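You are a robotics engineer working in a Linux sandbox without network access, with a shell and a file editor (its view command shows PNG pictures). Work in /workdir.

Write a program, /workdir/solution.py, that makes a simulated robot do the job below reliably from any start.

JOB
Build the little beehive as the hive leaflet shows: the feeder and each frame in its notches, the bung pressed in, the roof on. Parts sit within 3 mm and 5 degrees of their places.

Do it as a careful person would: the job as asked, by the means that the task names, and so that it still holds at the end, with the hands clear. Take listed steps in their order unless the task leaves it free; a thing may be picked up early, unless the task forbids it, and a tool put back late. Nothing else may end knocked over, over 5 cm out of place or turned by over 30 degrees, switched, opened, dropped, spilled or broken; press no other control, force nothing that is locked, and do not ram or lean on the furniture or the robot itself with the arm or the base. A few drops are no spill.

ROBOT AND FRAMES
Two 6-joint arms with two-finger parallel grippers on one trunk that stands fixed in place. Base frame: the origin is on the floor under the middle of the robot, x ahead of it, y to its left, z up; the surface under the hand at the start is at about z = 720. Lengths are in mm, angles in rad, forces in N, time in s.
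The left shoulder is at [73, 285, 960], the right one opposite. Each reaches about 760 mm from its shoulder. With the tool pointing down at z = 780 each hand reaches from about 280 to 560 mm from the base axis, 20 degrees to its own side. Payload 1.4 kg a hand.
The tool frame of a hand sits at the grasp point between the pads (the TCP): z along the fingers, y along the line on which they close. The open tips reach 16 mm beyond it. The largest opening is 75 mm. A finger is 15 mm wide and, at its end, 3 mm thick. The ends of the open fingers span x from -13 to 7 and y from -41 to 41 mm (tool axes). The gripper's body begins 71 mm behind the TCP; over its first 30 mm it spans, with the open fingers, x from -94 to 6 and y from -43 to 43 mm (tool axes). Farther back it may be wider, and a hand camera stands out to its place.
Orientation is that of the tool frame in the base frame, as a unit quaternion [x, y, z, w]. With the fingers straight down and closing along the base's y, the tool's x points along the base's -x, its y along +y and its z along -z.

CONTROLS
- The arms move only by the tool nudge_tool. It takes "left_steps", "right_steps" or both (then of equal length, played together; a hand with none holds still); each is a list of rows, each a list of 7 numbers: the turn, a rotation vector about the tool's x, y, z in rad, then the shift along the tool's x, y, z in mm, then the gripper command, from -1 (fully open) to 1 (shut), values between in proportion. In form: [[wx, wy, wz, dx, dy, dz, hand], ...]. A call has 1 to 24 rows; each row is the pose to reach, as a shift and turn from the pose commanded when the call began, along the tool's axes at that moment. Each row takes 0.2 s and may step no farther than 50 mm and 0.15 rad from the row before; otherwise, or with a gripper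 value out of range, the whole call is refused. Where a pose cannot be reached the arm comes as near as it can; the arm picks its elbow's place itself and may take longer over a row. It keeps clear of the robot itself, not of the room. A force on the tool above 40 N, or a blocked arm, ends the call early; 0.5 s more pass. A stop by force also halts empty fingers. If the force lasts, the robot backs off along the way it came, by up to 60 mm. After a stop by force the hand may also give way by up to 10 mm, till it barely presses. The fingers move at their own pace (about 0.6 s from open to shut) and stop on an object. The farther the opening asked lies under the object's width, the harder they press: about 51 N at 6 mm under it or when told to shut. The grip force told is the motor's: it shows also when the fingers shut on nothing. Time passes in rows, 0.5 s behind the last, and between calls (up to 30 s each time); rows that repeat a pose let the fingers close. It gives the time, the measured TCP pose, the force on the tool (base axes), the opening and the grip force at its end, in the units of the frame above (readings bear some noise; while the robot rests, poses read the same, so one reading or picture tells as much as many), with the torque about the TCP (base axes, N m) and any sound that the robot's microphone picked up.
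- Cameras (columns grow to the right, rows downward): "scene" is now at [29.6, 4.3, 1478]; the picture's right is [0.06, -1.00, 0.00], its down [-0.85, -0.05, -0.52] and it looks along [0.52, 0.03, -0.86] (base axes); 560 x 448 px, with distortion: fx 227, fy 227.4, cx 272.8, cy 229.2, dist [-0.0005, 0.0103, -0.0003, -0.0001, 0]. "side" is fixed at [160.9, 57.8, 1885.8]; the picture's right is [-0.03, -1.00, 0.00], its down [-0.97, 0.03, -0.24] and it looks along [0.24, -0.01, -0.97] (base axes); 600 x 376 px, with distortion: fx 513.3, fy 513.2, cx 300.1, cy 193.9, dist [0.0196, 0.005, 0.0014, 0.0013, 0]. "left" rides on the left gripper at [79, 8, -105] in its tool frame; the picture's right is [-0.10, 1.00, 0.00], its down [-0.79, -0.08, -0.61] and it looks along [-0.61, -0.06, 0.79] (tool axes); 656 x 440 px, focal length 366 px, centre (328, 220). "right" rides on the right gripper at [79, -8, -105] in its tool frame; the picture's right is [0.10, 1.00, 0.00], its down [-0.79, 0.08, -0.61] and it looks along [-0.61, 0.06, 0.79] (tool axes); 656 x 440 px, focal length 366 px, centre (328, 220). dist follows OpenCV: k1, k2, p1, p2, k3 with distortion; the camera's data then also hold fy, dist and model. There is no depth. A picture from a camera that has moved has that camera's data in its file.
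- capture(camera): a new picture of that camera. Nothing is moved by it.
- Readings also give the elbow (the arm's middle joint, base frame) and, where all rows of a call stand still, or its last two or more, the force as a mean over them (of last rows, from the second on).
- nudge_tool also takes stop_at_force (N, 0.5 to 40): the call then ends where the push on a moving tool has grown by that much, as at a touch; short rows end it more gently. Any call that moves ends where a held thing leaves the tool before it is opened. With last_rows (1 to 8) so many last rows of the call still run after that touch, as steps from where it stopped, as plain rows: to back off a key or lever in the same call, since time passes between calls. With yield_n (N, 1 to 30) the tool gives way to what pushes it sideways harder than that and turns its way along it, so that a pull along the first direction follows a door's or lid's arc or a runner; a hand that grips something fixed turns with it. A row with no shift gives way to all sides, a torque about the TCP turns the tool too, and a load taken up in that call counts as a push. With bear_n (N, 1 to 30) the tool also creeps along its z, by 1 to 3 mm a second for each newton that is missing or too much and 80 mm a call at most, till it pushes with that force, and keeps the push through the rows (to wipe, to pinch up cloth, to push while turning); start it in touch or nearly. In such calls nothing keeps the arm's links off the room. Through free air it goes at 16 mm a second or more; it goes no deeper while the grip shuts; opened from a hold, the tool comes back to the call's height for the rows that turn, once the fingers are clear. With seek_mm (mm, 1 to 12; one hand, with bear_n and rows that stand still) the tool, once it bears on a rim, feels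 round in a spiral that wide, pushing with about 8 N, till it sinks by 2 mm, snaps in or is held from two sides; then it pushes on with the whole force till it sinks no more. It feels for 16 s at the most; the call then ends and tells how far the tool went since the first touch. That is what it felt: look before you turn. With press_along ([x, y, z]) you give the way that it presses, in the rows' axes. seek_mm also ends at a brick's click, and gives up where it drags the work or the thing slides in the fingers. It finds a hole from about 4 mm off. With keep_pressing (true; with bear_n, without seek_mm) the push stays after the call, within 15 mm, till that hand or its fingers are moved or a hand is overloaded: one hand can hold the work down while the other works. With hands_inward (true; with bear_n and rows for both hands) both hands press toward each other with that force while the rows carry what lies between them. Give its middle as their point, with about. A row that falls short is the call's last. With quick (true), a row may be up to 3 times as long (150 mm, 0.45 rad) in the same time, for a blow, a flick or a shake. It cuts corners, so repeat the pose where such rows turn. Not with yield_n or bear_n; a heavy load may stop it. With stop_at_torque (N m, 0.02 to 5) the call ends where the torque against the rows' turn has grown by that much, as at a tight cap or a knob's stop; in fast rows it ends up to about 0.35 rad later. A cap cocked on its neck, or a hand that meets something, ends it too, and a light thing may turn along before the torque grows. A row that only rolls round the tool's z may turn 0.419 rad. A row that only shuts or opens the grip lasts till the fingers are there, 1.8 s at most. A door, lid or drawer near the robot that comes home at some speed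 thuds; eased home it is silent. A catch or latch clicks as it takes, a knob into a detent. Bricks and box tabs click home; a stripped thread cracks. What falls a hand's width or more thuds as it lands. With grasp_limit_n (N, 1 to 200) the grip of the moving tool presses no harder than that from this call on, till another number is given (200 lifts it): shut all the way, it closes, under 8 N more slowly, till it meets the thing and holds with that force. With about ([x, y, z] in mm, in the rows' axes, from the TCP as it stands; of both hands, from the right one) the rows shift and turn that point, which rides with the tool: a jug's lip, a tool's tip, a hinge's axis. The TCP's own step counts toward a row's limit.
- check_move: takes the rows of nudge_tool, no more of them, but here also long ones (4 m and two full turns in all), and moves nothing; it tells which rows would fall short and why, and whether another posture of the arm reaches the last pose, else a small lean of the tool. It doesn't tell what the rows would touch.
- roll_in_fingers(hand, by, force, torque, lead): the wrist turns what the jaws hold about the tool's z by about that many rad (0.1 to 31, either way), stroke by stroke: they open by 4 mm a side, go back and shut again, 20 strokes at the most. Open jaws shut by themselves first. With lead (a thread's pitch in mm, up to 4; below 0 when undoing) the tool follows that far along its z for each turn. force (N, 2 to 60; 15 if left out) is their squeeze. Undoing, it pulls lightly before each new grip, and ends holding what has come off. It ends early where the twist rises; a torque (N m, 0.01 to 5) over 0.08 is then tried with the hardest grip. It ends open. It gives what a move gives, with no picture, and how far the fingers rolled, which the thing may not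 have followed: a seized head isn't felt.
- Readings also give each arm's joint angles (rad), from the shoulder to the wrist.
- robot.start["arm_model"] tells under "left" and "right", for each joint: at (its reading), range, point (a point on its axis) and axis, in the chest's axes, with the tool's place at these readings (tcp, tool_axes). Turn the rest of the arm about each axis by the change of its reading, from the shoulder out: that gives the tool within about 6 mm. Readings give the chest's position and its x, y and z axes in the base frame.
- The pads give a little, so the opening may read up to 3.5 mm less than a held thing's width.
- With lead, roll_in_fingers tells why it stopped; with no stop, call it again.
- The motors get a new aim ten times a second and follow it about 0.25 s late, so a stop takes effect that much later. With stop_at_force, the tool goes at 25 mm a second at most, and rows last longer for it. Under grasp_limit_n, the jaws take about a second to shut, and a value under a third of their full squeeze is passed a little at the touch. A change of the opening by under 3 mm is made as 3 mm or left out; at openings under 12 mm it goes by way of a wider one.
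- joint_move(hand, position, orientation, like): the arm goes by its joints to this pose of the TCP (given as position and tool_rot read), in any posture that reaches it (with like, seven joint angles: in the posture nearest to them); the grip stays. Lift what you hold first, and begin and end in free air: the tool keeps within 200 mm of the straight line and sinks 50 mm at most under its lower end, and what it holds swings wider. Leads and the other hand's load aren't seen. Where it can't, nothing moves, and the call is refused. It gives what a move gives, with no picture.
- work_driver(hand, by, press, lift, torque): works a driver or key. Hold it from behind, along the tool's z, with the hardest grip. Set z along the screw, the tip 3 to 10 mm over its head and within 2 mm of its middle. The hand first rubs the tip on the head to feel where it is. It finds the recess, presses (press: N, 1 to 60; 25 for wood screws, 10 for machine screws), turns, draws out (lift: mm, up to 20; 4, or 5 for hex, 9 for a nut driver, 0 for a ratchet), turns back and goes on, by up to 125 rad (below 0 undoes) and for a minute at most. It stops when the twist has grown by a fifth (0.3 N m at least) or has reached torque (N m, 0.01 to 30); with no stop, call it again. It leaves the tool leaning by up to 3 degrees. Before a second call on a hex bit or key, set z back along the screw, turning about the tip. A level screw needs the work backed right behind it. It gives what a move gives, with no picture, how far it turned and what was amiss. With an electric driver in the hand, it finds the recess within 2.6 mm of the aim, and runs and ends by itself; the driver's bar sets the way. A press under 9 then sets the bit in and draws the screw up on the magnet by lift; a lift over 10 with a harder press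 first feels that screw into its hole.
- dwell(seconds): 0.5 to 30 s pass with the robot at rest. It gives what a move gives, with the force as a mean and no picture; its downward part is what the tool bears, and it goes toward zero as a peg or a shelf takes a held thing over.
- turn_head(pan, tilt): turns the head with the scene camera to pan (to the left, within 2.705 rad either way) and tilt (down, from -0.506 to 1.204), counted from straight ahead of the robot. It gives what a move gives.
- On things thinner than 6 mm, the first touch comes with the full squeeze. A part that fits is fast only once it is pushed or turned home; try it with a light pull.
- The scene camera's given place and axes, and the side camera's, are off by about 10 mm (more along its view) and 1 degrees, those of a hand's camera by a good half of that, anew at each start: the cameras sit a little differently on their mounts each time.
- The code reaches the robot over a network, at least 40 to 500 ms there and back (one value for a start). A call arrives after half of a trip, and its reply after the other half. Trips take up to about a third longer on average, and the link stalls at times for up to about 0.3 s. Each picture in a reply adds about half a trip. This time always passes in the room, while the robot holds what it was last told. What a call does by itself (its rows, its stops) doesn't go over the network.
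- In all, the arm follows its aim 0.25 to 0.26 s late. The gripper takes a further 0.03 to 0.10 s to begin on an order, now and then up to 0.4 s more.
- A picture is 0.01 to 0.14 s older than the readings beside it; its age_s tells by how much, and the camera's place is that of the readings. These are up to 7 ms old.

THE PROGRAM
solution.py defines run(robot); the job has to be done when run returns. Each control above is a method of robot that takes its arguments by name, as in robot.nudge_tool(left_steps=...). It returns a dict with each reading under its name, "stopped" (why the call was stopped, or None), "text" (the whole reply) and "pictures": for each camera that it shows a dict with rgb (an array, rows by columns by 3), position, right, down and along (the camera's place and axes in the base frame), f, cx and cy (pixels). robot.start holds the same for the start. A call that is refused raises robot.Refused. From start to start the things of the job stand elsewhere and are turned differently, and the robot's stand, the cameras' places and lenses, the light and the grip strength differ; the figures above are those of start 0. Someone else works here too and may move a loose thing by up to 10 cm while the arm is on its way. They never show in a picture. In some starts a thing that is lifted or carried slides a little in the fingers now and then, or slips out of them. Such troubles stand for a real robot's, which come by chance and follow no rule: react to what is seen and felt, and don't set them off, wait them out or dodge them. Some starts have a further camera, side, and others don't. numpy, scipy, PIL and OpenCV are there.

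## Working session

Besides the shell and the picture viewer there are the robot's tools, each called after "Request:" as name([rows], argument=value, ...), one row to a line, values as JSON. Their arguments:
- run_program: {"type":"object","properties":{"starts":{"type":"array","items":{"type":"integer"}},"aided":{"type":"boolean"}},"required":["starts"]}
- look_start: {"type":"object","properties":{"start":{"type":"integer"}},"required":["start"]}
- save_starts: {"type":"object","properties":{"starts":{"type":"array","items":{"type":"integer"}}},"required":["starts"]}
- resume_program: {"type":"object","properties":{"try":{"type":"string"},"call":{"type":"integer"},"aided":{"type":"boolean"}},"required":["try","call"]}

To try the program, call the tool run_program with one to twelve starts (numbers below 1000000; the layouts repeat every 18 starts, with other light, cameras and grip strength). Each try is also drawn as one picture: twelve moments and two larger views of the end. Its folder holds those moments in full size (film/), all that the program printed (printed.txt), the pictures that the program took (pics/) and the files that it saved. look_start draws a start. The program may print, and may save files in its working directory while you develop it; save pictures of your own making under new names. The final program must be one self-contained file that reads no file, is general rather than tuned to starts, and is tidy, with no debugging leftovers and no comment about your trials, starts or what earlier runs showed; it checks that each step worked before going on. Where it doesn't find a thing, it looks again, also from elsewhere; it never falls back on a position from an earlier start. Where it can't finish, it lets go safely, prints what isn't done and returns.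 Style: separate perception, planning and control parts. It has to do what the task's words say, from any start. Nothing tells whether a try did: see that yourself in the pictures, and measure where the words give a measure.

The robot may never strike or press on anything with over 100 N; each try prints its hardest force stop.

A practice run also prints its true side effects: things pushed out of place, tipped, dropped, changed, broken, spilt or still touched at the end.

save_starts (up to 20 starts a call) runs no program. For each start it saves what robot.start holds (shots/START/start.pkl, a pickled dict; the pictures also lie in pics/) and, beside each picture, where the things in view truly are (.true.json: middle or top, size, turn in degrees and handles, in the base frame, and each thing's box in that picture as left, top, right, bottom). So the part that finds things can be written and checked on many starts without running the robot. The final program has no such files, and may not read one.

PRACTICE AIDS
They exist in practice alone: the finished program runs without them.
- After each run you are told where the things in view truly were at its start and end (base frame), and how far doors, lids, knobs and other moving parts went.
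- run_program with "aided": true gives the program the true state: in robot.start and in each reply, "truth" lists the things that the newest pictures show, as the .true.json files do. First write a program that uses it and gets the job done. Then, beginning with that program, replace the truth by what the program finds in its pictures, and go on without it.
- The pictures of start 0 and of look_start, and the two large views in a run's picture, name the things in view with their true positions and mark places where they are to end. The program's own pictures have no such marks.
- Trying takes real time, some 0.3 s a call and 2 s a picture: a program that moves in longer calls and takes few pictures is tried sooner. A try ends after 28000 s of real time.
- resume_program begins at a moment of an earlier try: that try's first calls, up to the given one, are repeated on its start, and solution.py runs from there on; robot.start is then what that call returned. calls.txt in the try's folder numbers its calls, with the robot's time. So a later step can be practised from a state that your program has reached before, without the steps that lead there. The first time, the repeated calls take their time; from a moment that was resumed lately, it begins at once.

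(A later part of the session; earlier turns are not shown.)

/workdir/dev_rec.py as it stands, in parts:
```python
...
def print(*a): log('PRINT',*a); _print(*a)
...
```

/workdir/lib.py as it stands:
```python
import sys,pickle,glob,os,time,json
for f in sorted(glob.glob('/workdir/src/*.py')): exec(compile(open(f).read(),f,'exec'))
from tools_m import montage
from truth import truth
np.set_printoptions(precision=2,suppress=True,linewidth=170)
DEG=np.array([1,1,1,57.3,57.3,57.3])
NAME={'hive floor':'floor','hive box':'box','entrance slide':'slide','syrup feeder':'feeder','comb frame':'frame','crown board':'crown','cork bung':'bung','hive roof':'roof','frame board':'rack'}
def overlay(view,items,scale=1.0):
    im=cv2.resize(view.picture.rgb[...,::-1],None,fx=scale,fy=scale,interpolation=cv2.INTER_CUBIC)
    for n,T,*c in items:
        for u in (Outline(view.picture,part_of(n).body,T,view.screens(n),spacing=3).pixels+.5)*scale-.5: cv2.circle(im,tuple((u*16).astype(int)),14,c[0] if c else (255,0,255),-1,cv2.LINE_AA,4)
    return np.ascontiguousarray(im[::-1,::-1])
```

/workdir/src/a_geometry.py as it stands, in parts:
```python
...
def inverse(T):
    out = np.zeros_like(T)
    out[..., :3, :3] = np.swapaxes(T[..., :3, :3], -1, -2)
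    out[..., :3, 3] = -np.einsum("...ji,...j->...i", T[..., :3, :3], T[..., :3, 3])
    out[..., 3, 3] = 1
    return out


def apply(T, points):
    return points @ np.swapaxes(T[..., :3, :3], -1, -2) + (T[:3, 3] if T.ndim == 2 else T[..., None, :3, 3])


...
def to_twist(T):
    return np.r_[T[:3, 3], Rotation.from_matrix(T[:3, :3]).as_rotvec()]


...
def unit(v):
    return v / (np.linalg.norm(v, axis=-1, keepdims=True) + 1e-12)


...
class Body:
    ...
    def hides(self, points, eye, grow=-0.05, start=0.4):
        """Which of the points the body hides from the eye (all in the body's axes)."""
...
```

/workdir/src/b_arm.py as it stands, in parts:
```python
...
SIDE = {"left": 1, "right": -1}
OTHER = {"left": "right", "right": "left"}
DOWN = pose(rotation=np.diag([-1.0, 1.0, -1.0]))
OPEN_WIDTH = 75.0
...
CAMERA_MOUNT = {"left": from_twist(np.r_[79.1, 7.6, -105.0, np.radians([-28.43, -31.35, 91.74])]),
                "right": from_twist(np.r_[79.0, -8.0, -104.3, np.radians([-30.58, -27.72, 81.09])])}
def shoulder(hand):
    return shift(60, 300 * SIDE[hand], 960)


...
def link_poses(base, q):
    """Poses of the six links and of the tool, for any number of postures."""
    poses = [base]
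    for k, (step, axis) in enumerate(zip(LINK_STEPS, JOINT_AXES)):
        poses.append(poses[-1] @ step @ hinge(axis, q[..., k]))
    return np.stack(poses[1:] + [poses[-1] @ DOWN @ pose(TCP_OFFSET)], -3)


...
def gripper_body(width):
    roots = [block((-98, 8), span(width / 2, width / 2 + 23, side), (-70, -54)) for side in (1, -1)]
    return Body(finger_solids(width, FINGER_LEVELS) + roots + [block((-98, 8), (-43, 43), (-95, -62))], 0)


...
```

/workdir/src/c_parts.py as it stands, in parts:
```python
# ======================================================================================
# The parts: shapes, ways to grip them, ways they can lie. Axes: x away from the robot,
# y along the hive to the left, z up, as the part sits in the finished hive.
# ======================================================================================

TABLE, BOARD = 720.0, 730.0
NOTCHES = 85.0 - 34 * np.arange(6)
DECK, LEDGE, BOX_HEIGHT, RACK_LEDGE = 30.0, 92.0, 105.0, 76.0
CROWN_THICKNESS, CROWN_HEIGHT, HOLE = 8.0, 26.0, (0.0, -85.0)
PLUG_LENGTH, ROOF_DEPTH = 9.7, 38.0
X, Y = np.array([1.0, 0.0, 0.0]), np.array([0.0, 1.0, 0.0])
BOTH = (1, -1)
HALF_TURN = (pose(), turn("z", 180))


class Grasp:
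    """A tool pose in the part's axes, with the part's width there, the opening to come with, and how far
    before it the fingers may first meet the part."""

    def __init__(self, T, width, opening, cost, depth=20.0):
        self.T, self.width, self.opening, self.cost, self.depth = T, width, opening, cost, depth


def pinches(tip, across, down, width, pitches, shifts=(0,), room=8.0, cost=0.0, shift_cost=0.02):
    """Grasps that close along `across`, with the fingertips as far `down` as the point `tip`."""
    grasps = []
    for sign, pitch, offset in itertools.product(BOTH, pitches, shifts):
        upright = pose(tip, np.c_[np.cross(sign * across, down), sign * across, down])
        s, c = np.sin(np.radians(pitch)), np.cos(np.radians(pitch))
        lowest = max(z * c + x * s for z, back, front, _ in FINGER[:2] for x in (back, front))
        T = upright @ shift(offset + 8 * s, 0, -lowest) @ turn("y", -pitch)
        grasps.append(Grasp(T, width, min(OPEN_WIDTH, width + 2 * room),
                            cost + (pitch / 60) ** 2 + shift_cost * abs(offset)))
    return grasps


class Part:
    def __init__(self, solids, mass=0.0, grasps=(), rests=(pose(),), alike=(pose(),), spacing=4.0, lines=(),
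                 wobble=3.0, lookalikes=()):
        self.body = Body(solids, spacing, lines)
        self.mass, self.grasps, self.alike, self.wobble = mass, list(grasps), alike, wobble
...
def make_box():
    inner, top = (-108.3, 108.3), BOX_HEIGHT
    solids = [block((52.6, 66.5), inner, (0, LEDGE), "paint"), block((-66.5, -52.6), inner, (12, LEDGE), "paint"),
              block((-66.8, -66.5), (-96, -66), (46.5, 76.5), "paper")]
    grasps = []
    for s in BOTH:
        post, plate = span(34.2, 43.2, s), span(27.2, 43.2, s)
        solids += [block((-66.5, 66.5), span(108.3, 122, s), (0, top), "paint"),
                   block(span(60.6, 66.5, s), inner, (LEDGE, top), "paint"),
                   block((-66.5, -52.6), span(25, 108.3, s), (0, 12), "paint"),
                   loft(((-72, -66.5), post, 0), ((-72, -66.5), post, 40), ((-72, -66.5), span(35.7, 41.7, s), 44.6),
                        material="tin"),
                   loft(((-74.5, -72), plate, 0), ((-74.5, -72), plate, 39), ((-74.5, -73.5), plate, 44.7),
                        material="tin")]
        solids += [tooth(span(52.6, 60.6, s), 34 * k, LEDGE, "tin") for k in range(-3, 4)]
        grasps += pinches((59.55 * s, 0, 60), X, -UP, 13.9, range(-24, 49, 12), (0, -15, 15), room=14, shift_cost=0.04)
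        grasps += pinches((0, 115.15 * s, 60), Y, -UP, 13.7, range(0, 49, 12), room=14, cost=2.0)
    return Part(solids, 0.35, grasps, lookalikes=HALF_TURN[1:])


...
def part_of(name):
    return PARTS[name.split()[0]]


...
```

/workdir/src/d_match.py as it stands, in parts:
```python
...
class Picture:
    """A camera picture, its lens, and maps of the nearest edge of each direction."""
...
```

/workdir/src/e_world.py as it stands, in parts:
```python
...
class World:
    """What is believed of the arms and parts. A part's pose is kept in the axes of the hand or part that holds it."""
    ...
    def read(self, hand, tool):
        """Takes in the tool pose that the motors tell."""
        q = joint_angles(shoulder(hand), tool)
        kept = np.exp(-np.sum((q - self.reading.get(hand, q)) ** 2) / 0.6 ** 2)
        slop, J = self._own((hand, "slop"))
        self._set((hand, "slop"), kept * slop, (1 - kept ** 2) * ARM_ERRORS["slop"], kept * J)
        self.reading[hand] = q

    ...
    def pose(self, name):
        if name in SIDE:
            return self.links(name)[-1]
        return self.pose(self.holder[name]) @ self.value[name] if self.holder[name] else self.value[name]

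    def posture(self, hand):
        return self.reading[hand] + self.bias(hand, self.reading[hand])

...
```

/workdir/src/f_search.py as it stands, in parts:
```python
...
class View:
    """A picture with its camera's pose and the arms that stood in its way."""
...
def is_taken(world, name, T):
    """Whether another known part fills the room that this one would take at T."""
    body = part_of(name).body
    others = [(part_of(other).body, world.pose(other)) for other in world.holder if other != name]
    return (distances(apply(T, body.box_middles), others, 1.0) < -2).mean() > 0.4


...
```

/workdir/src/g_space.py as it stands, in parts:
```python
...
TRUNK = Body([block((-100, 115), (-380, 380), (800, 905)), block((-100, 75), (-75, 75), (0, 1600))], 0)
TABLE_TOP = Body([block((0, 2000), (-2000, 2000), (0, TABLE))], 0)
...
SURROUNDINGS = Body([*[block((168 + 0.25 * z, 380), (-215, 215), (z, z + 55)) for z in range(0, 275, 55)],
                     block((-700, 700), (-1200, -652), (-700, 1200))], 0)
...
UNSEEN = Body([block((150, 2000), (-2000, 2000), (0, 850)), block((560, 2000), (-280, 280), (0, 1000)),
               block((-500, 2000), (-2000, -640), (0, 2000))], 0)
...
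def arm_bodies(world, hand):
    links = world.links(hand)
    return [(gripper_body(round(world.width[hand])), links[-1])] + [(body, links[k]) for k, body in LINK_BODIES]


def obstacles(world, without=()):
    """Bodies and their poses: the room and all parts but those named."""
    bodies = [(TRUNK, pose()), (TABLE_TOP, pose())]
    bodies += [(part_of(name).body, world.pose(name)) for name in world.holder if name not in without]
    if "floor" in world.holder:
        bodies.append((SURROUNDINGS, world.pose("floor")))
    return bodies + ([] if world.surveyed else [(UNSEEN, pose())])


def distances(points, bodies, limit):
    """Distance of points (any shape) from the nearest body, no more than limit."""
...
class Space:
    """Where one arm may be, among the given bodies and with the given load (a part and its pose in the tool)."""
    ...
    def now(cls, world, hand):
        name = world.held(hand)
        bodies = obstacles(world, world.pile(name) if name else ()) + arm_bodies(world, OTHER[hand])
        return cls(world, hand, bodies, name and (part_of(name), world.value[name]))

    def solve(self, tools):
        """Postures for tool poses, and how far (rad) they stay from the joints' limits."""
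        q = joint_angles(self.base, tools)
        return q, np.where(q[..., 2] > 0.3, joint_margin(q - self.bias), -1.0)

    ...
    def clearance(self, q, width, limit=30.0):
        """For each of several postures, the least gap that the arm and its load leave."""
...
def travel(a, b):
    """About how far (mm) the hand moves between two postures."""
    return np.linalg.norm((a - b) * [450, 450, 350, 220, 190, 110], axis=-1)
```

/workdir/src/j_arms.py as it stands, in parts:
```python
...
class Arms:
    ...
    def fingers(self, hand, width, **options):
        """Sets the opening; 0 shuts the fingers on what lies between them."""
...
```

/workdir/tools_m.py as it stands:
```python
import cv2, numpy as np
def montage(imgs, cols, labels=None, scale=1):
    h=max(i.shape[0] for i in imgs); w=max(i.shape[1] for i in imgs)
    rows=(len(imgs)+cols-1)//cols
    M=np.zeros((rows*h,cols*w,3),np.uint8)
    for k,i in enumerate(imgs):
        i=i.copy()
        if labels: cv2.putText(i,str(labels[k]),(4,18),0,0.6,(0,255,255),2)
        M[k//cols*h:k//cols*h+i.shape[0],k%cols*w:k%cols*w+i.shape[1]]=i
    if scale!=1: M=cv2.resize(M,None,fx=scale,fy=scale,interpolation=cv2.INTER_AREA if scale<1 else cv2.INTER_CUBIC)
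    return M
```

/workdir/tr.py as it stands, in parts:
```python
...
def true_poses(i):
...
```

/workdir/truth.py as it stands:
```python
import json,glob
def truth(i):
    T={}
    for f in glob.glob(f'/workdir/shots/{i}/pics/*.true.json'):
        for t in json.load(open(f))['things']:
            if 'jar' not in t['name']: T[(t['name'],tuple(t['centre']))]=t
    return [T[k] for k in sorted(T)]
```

View /workdir/runs/012_start0/film.png

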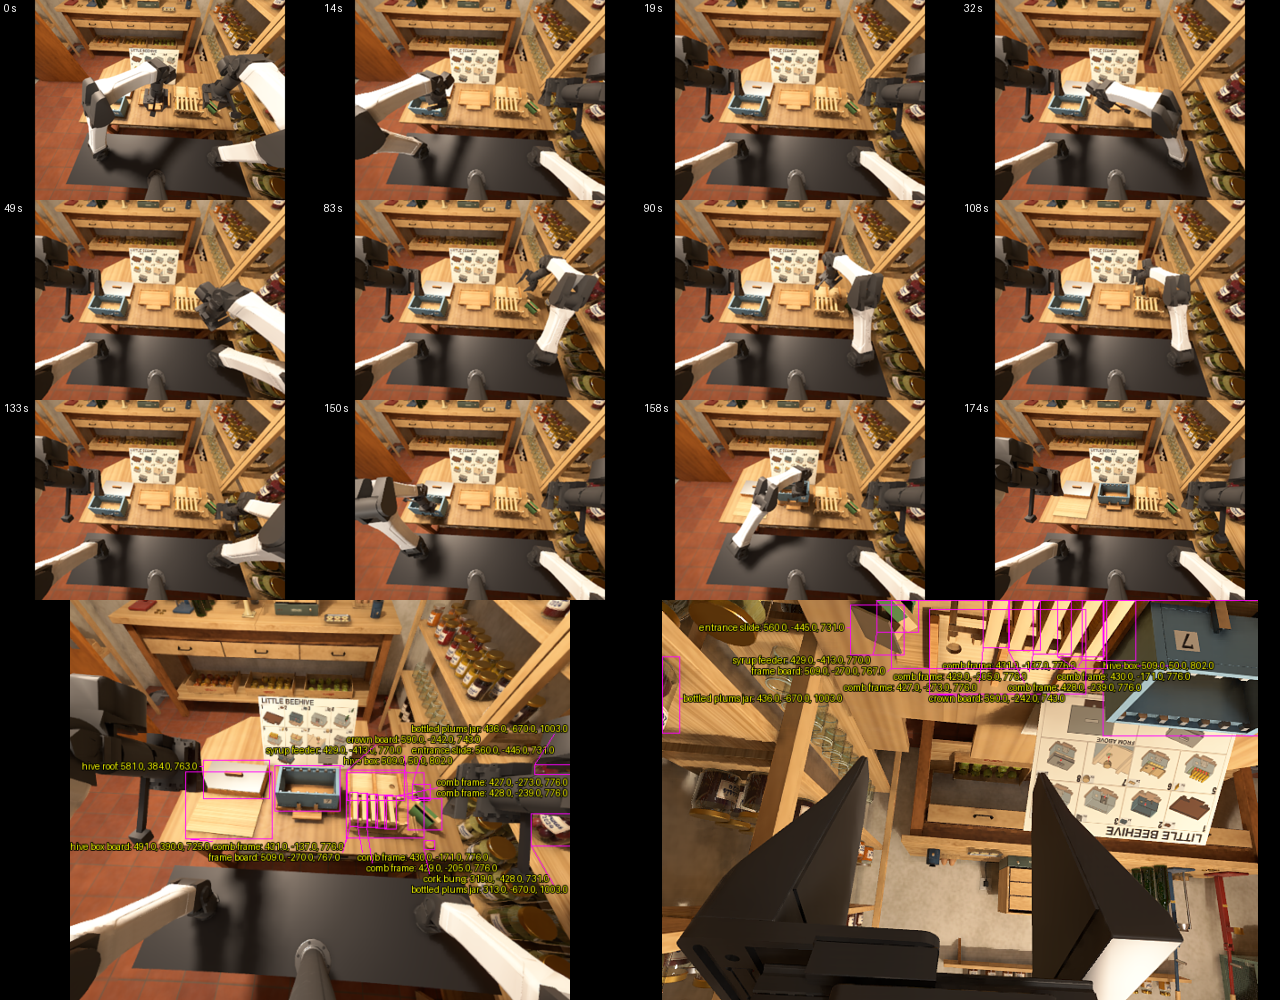

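```bash
cd /workdir && sort v/ps.txt | cut -c1-150 | uniq -c | sort -rn | head -8; nproc; cut -c1-170 runs/012_start7/log.txt | grep -v '^  go' | head -150
```

```text
     30   RSS CMD
      3 13148 /process_api --firecracker-init --addr 0.0.0.0:2024 --max-ws-buffer-size 32768 --block-local-c
2
shot 1 left call 4 t 6 real 20 cpu 1 mem 117
   spot floor True
shot 2 left call 6 t 10 real 35 cpu 3 mem 227
   see floor True 0.85 n776 [ 1.4 -2.4  3.2 -0.4 -0.3  0.1]
shot 3 left call 8 t 13 real 45 cpu 4 mem 227
   see floor True 0.71 n203 [ 7.   7.  -0.7  0.3 -0.5  0.3]
shot 4 left call 10 t 15 real 53 cpu 4 mem 227
   see floor True 0.70 n314 [ 0.7  3.3 -3.2  0.2  0.2  0.2]
shot 5 right call 13 t 20 real 69 cpu 5 mem 227
   spot floor True
shot 6 right call 15 t 23 real 82 cpu 6 mem 227
   see floor True 0.79 n488 [-3.5 -4.4 -2.6 -0.4  0.3 -0.1]
   spot stock True
shot 7 right call 17 t 30 real 104 cpu 8 mem 336
   see stock True 0.76 n1008 [-5.8 -1.9 -2.7 -0.6  1.2  0.1]
shot 8 right call 19 t 33 real 117 cpu 9 mem 336
   see stock True 0.74 n883 [ 0.6 -1.7  0.1 -0.1 -0.1 -0.3]
shot 9 right call 21 t 35 real 125 cpu 9 mem 336
   see stock True 0.81 n853 [-0.1  0.5  0.1  0.1  0.  -0.2]
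  sight stock 0.89:1817(354,-304,773|0/0) 0.83:1523(359,-211,773|179/0) 0.83:1520(359,-211,773|179/0)
  sight crown 0.81:352(518,-290,742|0/0) 0.79:332(518,-290,742|-179/0) 0.59:154(516,-405,743|179/0)
  sight feeder 0.89:187(494,-513,757|29/0) 0.44:-2(512,-520,731|46/93) 0.44:-3(489,-528,748|27/89)
  sight slide 0.74:37(656,-115,735|-158/109) 0.67:32(657,-116,734|13/70) 0.67:30(662,-140,733|11/70)
  sight bung 0.75:26(260,-395,730|0/1) 0.47:2(674,-163,732|14/1) 0.45:-0(659,-169,744|14/3)
  sight box 0.93:533(343,337,781|0/0) 0.91:474(350,338,782|-179/0) 0.74:285(341,372,783|0/0)
  sight roof 0.80:180(561,428,760|32/4) 0.67:124(576,411,757|32/4) 0.57:66(565,407,768|33/5)
shot 10 right call 23 t 63 real 245 cpu 35 mem 494
  sight slide 0.69:73(670,-136,721|6/63) 0.70:66(666,-60,724|-58/76) 0.65:62(658,-114,728|11/63)
shot 11 right call 25 t 74 real 293 cpu 43 mem 542
  sight slide 0.65:92(670,-136,721|7/64) 0.69:87(666,-60,724|-57/75) 0.68:83(669,-58,722|-58/74)
shot 12 right call 28 t 90 real 364 cpu 52 mem 588
   see floor True 0.85 n252 [-0.3  0.7 -1.6 -0.1  0.1  0.2]
  sight slide 0.65:114(681,-135,739|-173/65) 0.65:104(671,-136,722|7/65) 0.65:103(670,-136,724|7/65)
PLAN box ['l w13 t11'] 0.2
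shot 13 left call 31 t 106 real 439 cpu 61 mem 614
   see floor True 0.88 n127 [-1.5 -1.1  0.5 -0.2  0.2 -0. ]
   see box True 0.81 n660 [-3.3 -0.4  2.   0.2 -0.2 -0.2]
  line_up True [ 0.8 31.9] call 32
  line_up True [0.4 0.1] call 34
  fingers left 0 13.8 58.7 [-0.2, -0.2, 1.6]
shot 14 left call 38 t 113 real 483 cpu 61 mem 614
   see box True 0.82 n306 [-0.4 -0.3 -0.2  0.2  0.3 -0.2]
PLAN box ['l w13 t11'] 0.0
shot 15 left call 42 t 119 real 523 cpu 62 mem 614
   see floor True 0.78 n173 [-0.4 -0.4 -0.4 -0.1  0.2  0.1]
   see box True 0.83 n306 [ 0.2 -0.1 -0.  -0.  -0.1  0. ]
  line_up True [ 3.6 27. ] call 43
  line_up True [ 1.8 23.7] call 44
shot 16 left call 45 t 121 real 537 cpu 63 mem 614
   see floor True 0.86 n110 [-0.5 -0.6  0.4 -0.1  0.1 -0. ]
   see box True 0.85 n303 [-0. -0. -0. -0.  0.  0.]
  line_up True [ 1.3 23.5] call 45
shot 17 left call 47 t 123 real 552 cpu 63 mem 614
   see floor True 0.89 n34 [-0.  -0.1  0.1 -0.   0.  -0. ]
   see box True 0.83 n303 [-0.  -0.2 -0.  -0.1  0.   0. ]
  misfit box [1.3 2.6] sd [0.3 0.5 0.4 0.2 0.2 0.1] [ 0.7 -1.5 31.7]
shot 18 left call 49 t 124 real 562 cpu 63 mem 614
   see floor True 0.91 n34 [ 0.   0.1 -0.1  0.  -0.  -0. ]
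   see box True 0.82 n304 [ 0.   0.  -0.   0.1 -0.   0. ]
  misfit box [ 1.7 -0.3] sd [0.3 0.5 0.4 0.2 0.2 0.1] [ 1.1 -1.3 29.4]
  fingers left 41.9 41.9 0.0 [1.3, -1.5, -1.0]
shot 19 left call 52 t 127 real 578 cpu 64 mem 614
   see floor True 0.64 n104 [ 0.8  0.4  0.1  0.  -0.1  0.1]
   see box False 0.51 n649 [-2.7  3.3  0.4  0.8 -1.9 -0.1]
  misfit box [9.7 6.3] sd [1.5 1.6 1.3 1.  1.  1. ] [10.  -5.6 32.4]
PLAN box ['r w13 t12'] 0.1
shot 20 right call 55 t 135 real 613 cpu 64 mem 614
   see floor True 0.66 n134 [-1.8  0.5  0.5  0.2  0.2 -0.2]
   see box True 0.84 n625 [-8.6  5.7 -3.6  0.9  1.7  0.3]
  line_up True [ 1.  33.8] call 56
  line_up True [0.8 0.6] call 58
  fingers right 0 13.8 59.2 [-2.1, -1.6, 0.3]
shot 21 right call 62 t 142 real 656 cpu 65 mem 614
   see box True 0.73 n282 [-0.1 -0.1  1.  -0.1  0.   0.2]
PLAN box ['r w13 t11'] 0.0
shot 22 right call 64 t 144 real 665 cpu 65 mem 614
   see floor True 0.77 n28 [-1.8 -1.3 -1.3 -0.2  0.2  0. ]
   see box True 0.74 n280 [-0.1  0.1 -0.1  0.1  0.  -0. ]
  line_up True [ 3.4 23.5] call 65
  line_up True [ 0.9 23.4] call 66
shot 23 right call 67 t 146 real 680 cpu 66 mem 614
   see floor True 0.90 n94 [ 0.3 -0.3  0.7 -0.  -0.2  0.1]
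   see box True 0.75 n280 [ 0.1 -0.2  0.  -0.1 -0.1  0. ]
  line_up True [ 0.4 22.7] call 67
shot 24 right call 69 t 148 real 694 cpu 66 mem 614
   see floor True 0.81 n32 [ 0.3 -0.6 -0.7 -0.1 -0.1  0. ]
   see box True 0.78 n280 [-0.1  0.   0.   0.   0.1  0. ]
  misfit box [0.6 5.2] sd [0.3 0.7 0.8 0.2 0.2 0.1] [ 0.6  0.2 34.5]
shot 25 right call 71 t 149 real 705 cpu 67 mem 614
   see floor True 0.83 n33 [-0.2 -0.1 -0.1 -0.  -0.   0. ]
   see box True 0.78 n281 [-0.1  0.  -0.1 -0.1  0.1  0. ]
  misfit box [0.6 1.8] sd [0.3 0.7 0.7 0.2 0.2 0.1] [ 0.7  0.4 31.1]
  fingers right 41.9 41.9 0.1 [-1.0, -0.4, 0.5]
shot 26 right call 74 t 152 real 719 cpu 67 mem 614
   see floor True 0.64 n83 [-1.4 -0.6 -1.6 -0.1  0.1 -0.1]
   see box True 0.74 n636 [-5.7 -3.1 -3.3 -1.   1.4 -0.3]
  misfit box [2.1 2.6] sd [0.3 0.6 0.7 0.2 0.2 0.1] [ 2.   0.5 31.8]
PLAN box ['r w13 t12'] 0.1
shot 27 right call 76 t 153 real 727 cpu 67 mem 614
   see box True 0.85 n591 [-1.1 -0.7 -1.2  0.5  0.2  0.2]
  line_up True [ 1.1 33.9] call 77
  line_up True [ 1.  -0.4] call 79
  fingers right 0 13.8 59.1 [-1.2, -1.5, 0.3]
shot 28 right call 83 t 161 real 770 cpu 68 mem 614
   see box True 0.80 n272 [ 0.2  1.6  1.3  0.1 -0.1  0.3]
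PLAN box ['r w13 t11'] 0.0
shot 29 right call 85 t 162 real 781 cpu 68 mem 614
   see floor True 0.57 n30 [-1.   1.   0.4  0.1  0.1  0.1]
   see box True 0.77 n271 [-0.   0.2 -0.1  0.1  0.  -0. ]
  line_up True [ 0.8 21. ] call 87
  line_up True [ 0.8 22.1] call 88
shot 30 right call 89 t 165 real 802 cpu 69 mem 614
   see floor True 0.85 n72 [-0.2 -0.   0.6 -0.  -0.1  0.1]
   see box True 0.78 n274 [ 0.1 -0.2  0.1 -0.1 -0.1 -0. ]
  line_up True [ 0.4 21.2] call 89
shot 31 right call 91 t 167 real 817 cpu 69 mem 614
   see floor True 0.80 n32 [-0.3 -0.3 -0.3 -0.  -0.   0. ]
   see box True 0.80 n274 [-0.1  0.1 -0.   0.   0.1  0. ]
  misfit box [3.3 9.2] sd [0.3 0.7 0.7 0.2 0.2 0.1] [ 3.   2.6 37.3]
shot 32 right call 93 t 168 real 830 cpu 69 mem 614
   see floor True 0.81 n32 [-0.2 -0.1 -0.1 -0.   0.   0. ]
   see box True 0.80 n274 [-0.   0.1  0.   0.1  0.  -0. ]
  misfit box [2.1 6.5] sd [0.3 0.6 0.7 0.2 0.2 0.1] [ 2.4  1.2 34.7]
shot 33 right call 95 t 170 real 840 cpu 70 mem 614
   see box True 0.79 n273 [-0.  0.  0.  0.  0.  0.]
PRINT the box did not go into its place
PLAN box ['r w13 t11'] 0.0
shot 34 right call 97 t 171 real 849 cpu 70 mem 614
   see floor True 0.84 n69 [-0.2  0.5  0.8  0.1 -0.1  0.1]
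   see box True 0.78 n274 [ 0.1 -0.2  0.1 -0.1 -0.1 -0. ]
  line_up True [ 1.6 21.9] call 98
  line_up True [ 1.6 24.1] call 100
shot 35 right call 101 t 174 real 869 cpu 71 mem 614
   see floor True 0.92 n130 [ 0.3 -1.   0.6 -0.1 -0.  -0. ]
   see box True 0.79 n273 [-0.1  0.4 -0.2  0.1  0.1 -0. ]
  line_up True [ 1.  22.7] call 102
shot 36 right call 104 t 176 real 888 cpu 71 mem 614
   see floor True 0.70 n32 [ 0.5 -0.6 -0.8 -0.1 -0.1 -0. ]
   see box True 0.80 n274 [-0.  -0.2  0.1 -0.1  0.   0. ]
  misfit box [1.8 6.8] sd [0.3 0.5 0.4 0.1 0.1 0.1] [ 2.   1.1 35.2]
shot 37 right call 106 t 178 real 899 cpu 72 mem 614
   see floor True 0.69 n33 [-0.3 -0.1 -0.1 -0.   0.   0. ]
   see box True 0.79 n271 [-0.1  0.3 -0.1  0.2  0.1  0. ]
  misfit box [ 0.2 -0.1] sd [0.2 0.5 0.4 0.1 0.1 0.1] [-0.4  0.1 29.4]
  fingers right 41.9 41.9 0.1 [1.2, 1.4, -1.7]
shot 38 right call 109 t 181 real 916 cpu 72 mem 614
   see floor True 0.60 n104 [-0.5 -0.3 -0.5 -0.   0.1 -0.1]
   see box True 0.64 n612 [-4.2  0.3 -3.3 -0.9 -0.5 -0.2]
  misfit box [7.4 2.8] sd [0.3 0.5 0.5 0.1 0.1 0.1] [ 5.8  6.6 29.6]
PLAN box ['r w13 t12'] 0.1
```

```bash
cd /workdir && tail -3 runs/012_start7/log.txt | cut -c1-200; grep '^shot' runs/012_start7/log.txt | tail -1; sed -n 28,53p runs/012_start7/calls.txt | cut -c1-260; ls runs/012_start7 | head -8; ls runs/012_start7/pics | head -3; cat v/ps.txt | cut -c1-30 | sed -n 10,40p
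```

```text
PRINT the box did not go into its place
PRINT Not done: box
  go right [ 262.8 -296.4 1099.3] call 144
shot 50 right call 142 t 208 real 1112 cpu 77 mem 614
28 90.2 s capture
29 102.0 s nudge_tool
30 105.8 s nudge_tool
31 105.8 s capture
32 107.2 s nudge_tool
33 108.9 s nudge_tool
34 109.7 s nudge_tool
35 111.0 s nudge_tool
36 111.8 s nudge_tool
37 112.8 s nudge_tool
38 112.8 s capture
39 114.2 s nudge_tool
40 116.4 s nudge_tool
41 118.6 s nudge_tool
42 118.8 s capture
43 119.9 s nudge_tool
44 120.7 s nudge_tool
45 120.7 s capture
46 122.7 s nudge_tool
47 122.8 s capture
48 124.1 s nudge_tool
49 124.2 s capture
50 126.0 s nudge_tool
51 127.2 s nudge_tool
52 127.2 s capture
53 131.4 s nudge_tool
calls.txt
film
film.png
log.txt
pics
printed.txt
s001.pkl
s002.pkl
000_left.json
000_left.png
000_right.json
  RSS CMD
13128 /process_api --firecrack
  RSS CMD
  RSS CMD
13168 /process_api --firecrack
  RSS CMD
  RSS CMD
  RSS CMD
  RSS CMD
  RSS CMD
  RSS CMD
  RSS CMD
  RSS CMD
```

```bash
cd /workdir && cat >> lib.py <<'E'
def load(run,n):
    d=pickle.load(open(glob.glob('/workdir/runs/%s'%run)[0]+'/s%03d.pkl'%n,'rb'))
    w=World.__new__(World); w.__dict__.update(d['world']); dd=dict(d['data']); dd['rgb']=cv2.imdecode(dd['rgb'],1)
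    p=Picture(dd); p.lens=w.value[d['hand'],'lens'].copy(); return w,d['hand'],p
E
cat > show.py <<'E'
# show.py out cols scale run n...   : pictures with the belief after them (next shot's world is not used) drawn in
from lib import *
out,cols,scale,run=sys.argv[1],int(sys.argv[2]),float(sys.argv[3]),sys.argv[4]; I=[];L=[]
for n in map(int,sys.argv[5:]):
    w,h,p=load(run,n); v=View(w,h,p)
    I.append(overlay(v,[] if os.environ.get('RAW') else [(k,v.back@w.pose(k)) for k in w.holder],scale)); L.append('%d %s'%(n,h))
cv2.imwrite('v/'+out+'.png',montage(I,cols,L,1.0))
E
export OMP_NUM_THREADS=1 OPENBLAS_NUM_THREADS=1; python show.py a 3 0.65 012_start0 5 6 7 8 9 10 11 13 14
```

```text
(no output)
```

View /workdir/v/a.png

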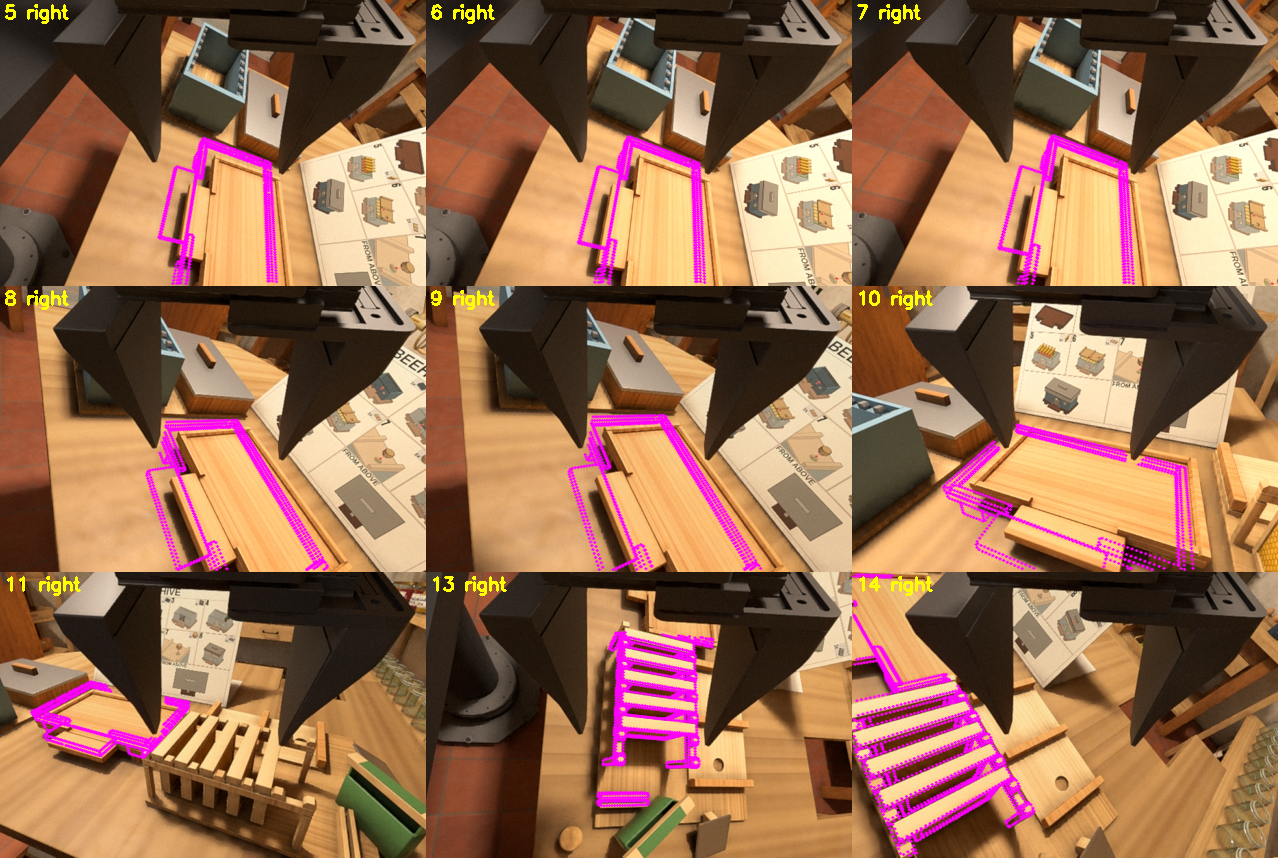

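```bash
cd /workdir && export OMP_NUM_THREADS=1 OPENBLAS_NUM_THREADS=1; cat tr.py; cat > v/t.py <<'E'
import sys; sys.path.insert(0,'/workdir')
from tr import *
R={}
for i in range(18):
    P=true_poses(i)
    for n,T in P.items():
        if n.startswith('frame') or n=='floor': continue
        R.setdefault(n,[]).append(apply(T,part_of(n).body.middle)[:2]-P['floor'][:2,3])
for n,v in R.items(): print(n,' '.join('%d,%d'%tuple(p) for p in v))
E
python v/t.py
```

```text
# true poses (my part frames) from the truth lists, for offline checks only
from lib import *
def true_poses(i):
    TT=truth(i%18)+truth(i%18+18); D={}
    fr=sorted({tuple(t['centre']):t for t in TT if t['name']=='comb frame'}.values(),key=lambda t:-t['centre'][1])
    fr=[t for k,t in enumerate(fr) if k==0 or abs(t['centre'][1]-fr[k-1]['centre'][1])>10]
    for t in TT:
        n=NAME.get(t['name'])
        if n in(None,'frame','rack'): continue
        p=PARTS[n]; c=np.array(t['centre'],float)
        if n=='feeder': R=turn('z',t['yaw']+90)@turn('x',t['tilt'] if t['tilt']>60 else 0)
        elif n=='slide': R=turn('z',t['yaw']+90)@turn('y',-t['tilt'])
        else: R=turn('z',t['yaw']+90)
        D[n]=pose(c)@R@pose(-p.body.middle)
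    for k,t in enumerate(fr): D[f'frame {k+1}']=pose(t['centre'])@turn('z',t['yaw']+90)@pose(-PARTS['frame'].body.middle)
    D['rack']=D['frame 1']@shift(0,-85,-76); D['rack'][2,3]=730
    D.setdefault('floor',shift(614.5,0,720)); D['stock']=D['rack']
    return D
if __name__=='__main__':
    for i in range(18):
        D=true_poses(i); print(i,len(D),' '.join('%s(%d,%d,%d|%d)'%(n[:3],*D[n][:3,3],yaw_of(D[n])) for n in ('floor','box','roof','rack','crown','feeder','slide','bung') if n in D))

def err(n,T,Tt):
    p=part_of(n); e=[(gap(T,Tt@A)[1],A) for A in p.alike]; a,A=min(e,key=lambda x:x[0])
    if n=='bung': a=np.degrees(np.arccos(min(1,T[:3,2]@Tt[:3,2])))
    return np.linalg.norm(apply(T,p.body.middle)-apply(Tt,p.body.middle)),a
bung -195,-478 -208,-493 -200,-230 -172,-514 32,-459 131,-185 -76,-376 -202,-397 -184,-412 -204,-327 -202,-166 -125,-489 -204,-451 23,-447 -207,-246 -82,-414 -84,-365 -214,-279
crown 75,-292 55,-290 66,-358 80,-280 39,-280 151,-336 91,-428 55,-290 78,-315 71,-291 71,-286 55,-290 83,-390 112,-331 70,-350 82,-315 66,-288 69,-315
slide 45,-495 -101,-539 -186,-442 4,-462 -220,-119 -143,-523 -211,-415 -162,-547 -176,-504 -172,-486 -81,-500 -73,-427 55,-186 -34,-554 0,-541 -185,-357 -130,-491 -187,-527
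box -119,345 -114,330 -140,311 -109,423 -133,327 -121,348 -116,348 -127,337 -166,377 -105,336 -126,327 -141,403 -154,332 -151,343 -123,333 -138,328 -121,332 -89,353
roof 66,334 153,397 45,329 140,370 108,377 117,374 69,333 94,428 112,403 129,387 59,339 114,408 109,344 90,393 126,375 68,395 65,320 72,326
feeder -85,-463 -84,-453 -106,-505 -82,-349 -122,-351 25,-517 74,-233 31,-513 -103,-368 -48,-531 -215,-429 -181,-104 -106,-360 -213,-327 -115,-542 -94,-572 -207,-277 -225,-170
rack -12,-319 -31,-320 -31,-320 -7,-310 -46,-309 3,-324 -22,-323 -31,-320 -29,-326 -15,-318 -16,-313 -31,-320 -31,-320 -25,-311 -31,-320 -25,-326 -20,-312 -14,-319
stock -89,-301 -108,-304 -108,-304 -84,-293 -124,-295 -73,-307 -100,-309 -108,-304 -107,-313 -92,-300 -93,-295 -108,-304 -108,-304 -103,-297 -108,-304 -104,-323 -97,-292 -91,-302
```

```bash
cd /workdir && python - <<'E'
import re
def sub(f,a,b,n=1):
    s=open(f).read(); assert s.count(a)>=1,(f,a); open(f,'w').write(s.replace(a,b) if n==0 else s.replace(a,b,n))
sub('src/c_parts.py','room=8.0, cost=0.0, shift_cost=0.02):','room=8.0, cost=0.0, shift_cost=0.02, depth=20.0):')
sub('src/c_parts.py','cost + (pitch / 60) ** 2 + shift_cost * abs(offset)))','cost + (pitch / 60) ** 2 + shift_cost * abs(offset), depth))')
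sub('src/c_parts.py','(0, -15, 15), room=14, shift_cost=0.04)','(0, -15, 15), room=14,\n                          shift_cost=0.04, depth=45)')
sub('src/c_parts.py','room=14, cost=2.0)','room=14, cost=2.0, depth=45)')
sub('src/f_search.py','''    others = [(part_of(other).body, world.pose(other)) for other in world.holder if other != name]
    return (distances(apply(T, body.box_middles), others, 1.0) < -2).mean() > 0.4''','''    return (distances(apply(T, body.box_middles), scenery(world, [name]), 1.0) < -2).mean() > 0.4''')
sub('src/f_search.py','"""Whether another known part fills','"""Whether another known thing fills')
sub('src/g_space.py','''def obstacles(world, without=()):
    """Bodies and their poses: the room and all parts but those named."""
    bodies = [(TRUNK, pose()), (TABLE_TOP, pose())]
    bodies += [(part_of(name).body, world.pose(name)) for name in world.holder if name not in without]
    if "floor" in world.holder:
        bodies.append((SURROUNDINGS, world.pose("floor")))
    return bodies + ([] if world.surveyed else [(UNSEEN, pose())])
''','''def scenery(world, without=()):
    """Bodies and their poses: what stands round the hive, and all parts but those named."""
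    bodies = [(part_of(name).body, world.pose(name)) for name in world.holder if name not in without]
    return bodies + ([(SURROUNDINGS, world.pose("floor"))] if "floor" in world.holder else [])


def obstacles(world, without=()):
    room = [TRUNK, TABLE_TOP] + ([] if world.surveyed else [UNSEEN])
    return [(body, pose()) for body in room] + scenery(world, without)
''')
open('src/i_views.py','w').write('''# ======================================================================================
# Planning III: where to look from
# ======================================================================================

PARK = np.array([0.0, -0.5, 1.75, 1.3, 0.0, 0.0])
FIELD, FIELD_CELL = np.array([0.84, 0.54]), 0.04


@functools.lru_cache(maxsize=None)
def free_field(hand):
    """Map of the directions in which a hand's camera sees past its open fingers."""
    slopes = np.dstack(np.meshgrid(*[np.arange(-half, half, FIELD_CELL) for half in FIELD], indexing="ij"))
    rays = np.dstack([slopes + FIELD_CELL / 2, np.ones(slopes.shape[:2])])
    mount = CAMERA_MOUNT[hand]
    hidden = gripper_body(round(OPEN_WIDTH)).hides(apply(mount, 400 * rays.reshape(-1, 3)), mount[:3, 3], grow=3.0)
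    return np.pad(~hidden.reshape(slopes.shape[:2]), 1)


def in_field(hand, cameras, points):
    """Which points lie in the free part of the picture, for one camera pose or many."""
    seen, field = apply(inverse(cameras), points), free_field(hand)
    cells = np.clip((seen[..., :2] / np.maximum(seen[..., 2:], 1) + FIELD) / FIELD_CELL + 1, 0, np.subtract(field.shape, 1))
    return field[cells[..., 0].astype(int), cells[..., 1].astype(int)]


def unblocked(world, hand, eye, points, subjects=()):
    """Which points neither the other arm nor any thing but the subjects hides from the eye."""
    hidden = np.zeros(len(points), bool)
    for body, T in scenery(world, subjects) + arm_bodies(world, OTHER[hand]):
        hidden |= body.hides(apply(inverse(T), points), apply(inverse(T), eye), start=2.5)
    return ~hidden


class Wish:
    """What a picture is to show: points with weights, seen from about so far and along about this direction,
    though not along the earlier ones. The subjects are the parts that the points lie on."""

    def __init__(self, points, distance, direction, subjects=(), earlier=(), weights=None, room=26.0):
        self.points, self.distance, self.direction = points, distance, unit(np.array(direction, float))
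        self.subjects, self.earlier, self.room = subjects, earlier, room
        self.weights = np.full(len(points), 1 / len(points)) if weights is None else weights / weights.sum()
        self.middle = self.weights @ points

    @classmethod
    def of(cls, world, name, distance, direction, earlier=()):
        skin = part_of(name).skin
        return cls(apply(world.pose(name), skin[::1 + len(skin) // 60]), distance, direction, [name], earlier)


def viewpoint(world, hand, wish):
    """The posture whose picture suits the wish best; None if there is none."""
    space, mount = Space.now(world, hand), world.value[hand, "mount"]
    angles = np.array(list(itertools.product(range(-135, 136, 15), range(20, -71, -10), (0, -25, 25, -50, 50))))
    turns = np.tile(np.eye(4), (len(angles), 1, 1))
    turns[:, :3, :3] = Rotation.from_euler("ZYX", angles, degrees=True).as_matrix()
    aims = list(itertools.product((1.0, 1.25, 1.55), (-0.3, -0.12)))
    tools = np.concatenate([pose(wish.middle) @ turns @ DOWN @ pose(-apply(mount, unit([0, slope, 1]) * wish.distance * k))
                            for k, slope in aims])
    farther = np.repeat([k for k, _ in aims], len(turns))
    q, margin = space.solve(tools)
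    cameras, farther, q, margin = (a[margin > 0.08] for a in (tools @ mount, farther, q, margin))
    rays = unit(wish.middle - cameras[:, :3, 3])
    framed = in_field(hand, cameras, wish.points)
    cost = (4 * (1 - rays @ wish.direction) + 1.5 * (farther - 1) + 2 * np.maximum(0.3 - margin, 0)
            + 0.15 * q[:, 4] ** 2 + 0.1 * q[:, 5] ** 2 + 0.0003 * travel(q, world.posture(hand))
            + 5 * (~framed @ wish.weights))
    for other in wish.earlier:
        cost += 1.5 * np.exp((rays @ other - 1) / 0.06)
    order, best = np.argsort(cost)[:1200], (np.inf, None)
    for batch in np.array_split(order, 1 + len(order) // 40):
        if not len(batch) or cost[batch[0]] > best[0] - 0.3:
            break
        for k in batch[space.clearance(q[batch], world.width[hand], wish.room + 1) > wish.room][:4]:
            hidden = framed[k] & ~unblocked(world, hand, cameras[k, :3, 3], wish.points, wish.subjects)
            best = min(best, (cost[k] + 4 * (hidden @ wish.weights), q[k]), key=lambda option: option[0])
    return best[1]
''')
E
cat src/l_scout.py | sed -n 1,12p
```

```text
# ======================================================================================
# Control II: taking the cameras round to find the parts
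# ======================================================================================

# In the floor's axes: each hand's side of the table, and points to look at there.
ZONES = {"left": ((-260, 170), (260, 560)), "right": ((-270, -620), (220, -40))}
SIGHTS = {"left": ((-130, 340), (80, 350)), "right": ((-230, -390), (-80, -420), (70, -380))}
HOMES = {"crown": "right", "feeder": "right", "slide": "right", "bung": "right", "box": "left", "roof": "left"}


def middle_of(world, name):
    return apply(world.pose(name), part_of(name).body.middle)
```

```bash
cd /workdir && export OMP_NUM_THREADS=1 OPENBLAS_NUM_THREADS=1; cat > v/t.py <<'E'
import sys; sys.path.insert(0,'/workdir')
from lib import *
for run,n in (('012_start0',28),('012_start7',19),('012_start7',50)):
    w,h,p=load(run,n)
    for hand in SIDE:
        sd=lambda k: np.sqrt(np.diag(w.P)[w.rows[hand,k]])
        print(run,n,hand,'off',np.degrees(w.value[hand,'offset']),'flex',w.value[hand,'flex']*1e3,'+-',sd('flex')*1e3,'base',to_twist(inverse(shoulder(hand))@w.value[hand,'base'])*DEG)
for n in range(13,20):
    w,h,p=load('012_start7',n); print(n,link_poses(shoulder(h),w.reading[h])[-1][:3,3],w.pose(h)[:3,3])
E
python v/t.py; python show.py a 3 0.65 012_start7 13 14 15 16 18 19 24 26 33
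```

```text
012_start0 28 left off [ 1.88 -1.    0.78  3.64 -0.25  0.05] flex [ 0.    1.06  1.71  9.65 14.63 -0.52] +- [ 0.    0.5   2.18  7.3   7.83 11.88] base [ 5.26  2.01 -2.8   0.16 -0.52  0.41]
012_start0 28 right off [ 0.86  0.66  0.39 -3.2   2.93  0.15] flex [ 0.    1.05 -0.73  8.89 16.78 -1.97] +- [ 0.    0.39  2.21  6.22  7.87 11.86] base [-6.19 -0.68  2.01  0.19 -1.17  0.19]
012_start7 19 left off [-0.29  0.04  0.35 -1.79 -0.16 -1.97] flex [ 0.    0.66  0.47 -0.4  24.72 -0.75] +- [ 0.    0.5   2.17  9.71  8.31 11.83] base [-2.68  1.33  2.52  0.27 -0.71 -0.06]
012_start7 19 right off [-0.35 -0.93  0.44  0.17  0.39 -1.85] flex [ 0.    1.79  0.6   1.58 17.93 -0.56] +- [ 0.    0.59  2.72  7.82  8.29 11.89] base [ 0.91 -1.04 -0.54  0.2  -0.49 -0.08]
012_start7 50 left off [-0.28  0.04  0.42 -1.68 -0.21 -1.93] flex [ 0.    0.67 -0.25  1.26 19.75  0.26] +- [ 0.    0.49  1.63  9.32  7.32 11.78] base [-5.38  0.16  2.07  0.36 -0.74 -0.06]
012_start7 50 right off [-0.49 -2.    1.78  0.14 -0.15 -1.63] flex [ 0.    3.03 -2.29 -1.48 24.21 11.23] +- [ 0.    0.39  1.04  4.93  5.54 11.5 ] base [ 0.71  0.8  -0.15  0.64 -0.12 -0.1 ]
13 [283.72 348.24 860.42] [288.09 349.3  863.37]
14 [265.28 335.24 817.57] [270.17 336.37 819.93]
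15 [408.59   7.47 852.76] [409.19   4.33 852.33]
16 [405.6   4.1 850.4] [406.67   0.92 850.18]
17 [405.39   2.56 828.68] [406.67  -0.5  828.2 ]
18 [405.91   2.37 826.33] [407.19  -0.66 825.74]
19 [410.06  10.54 880.52] [411.74   6.97 880.97]
```

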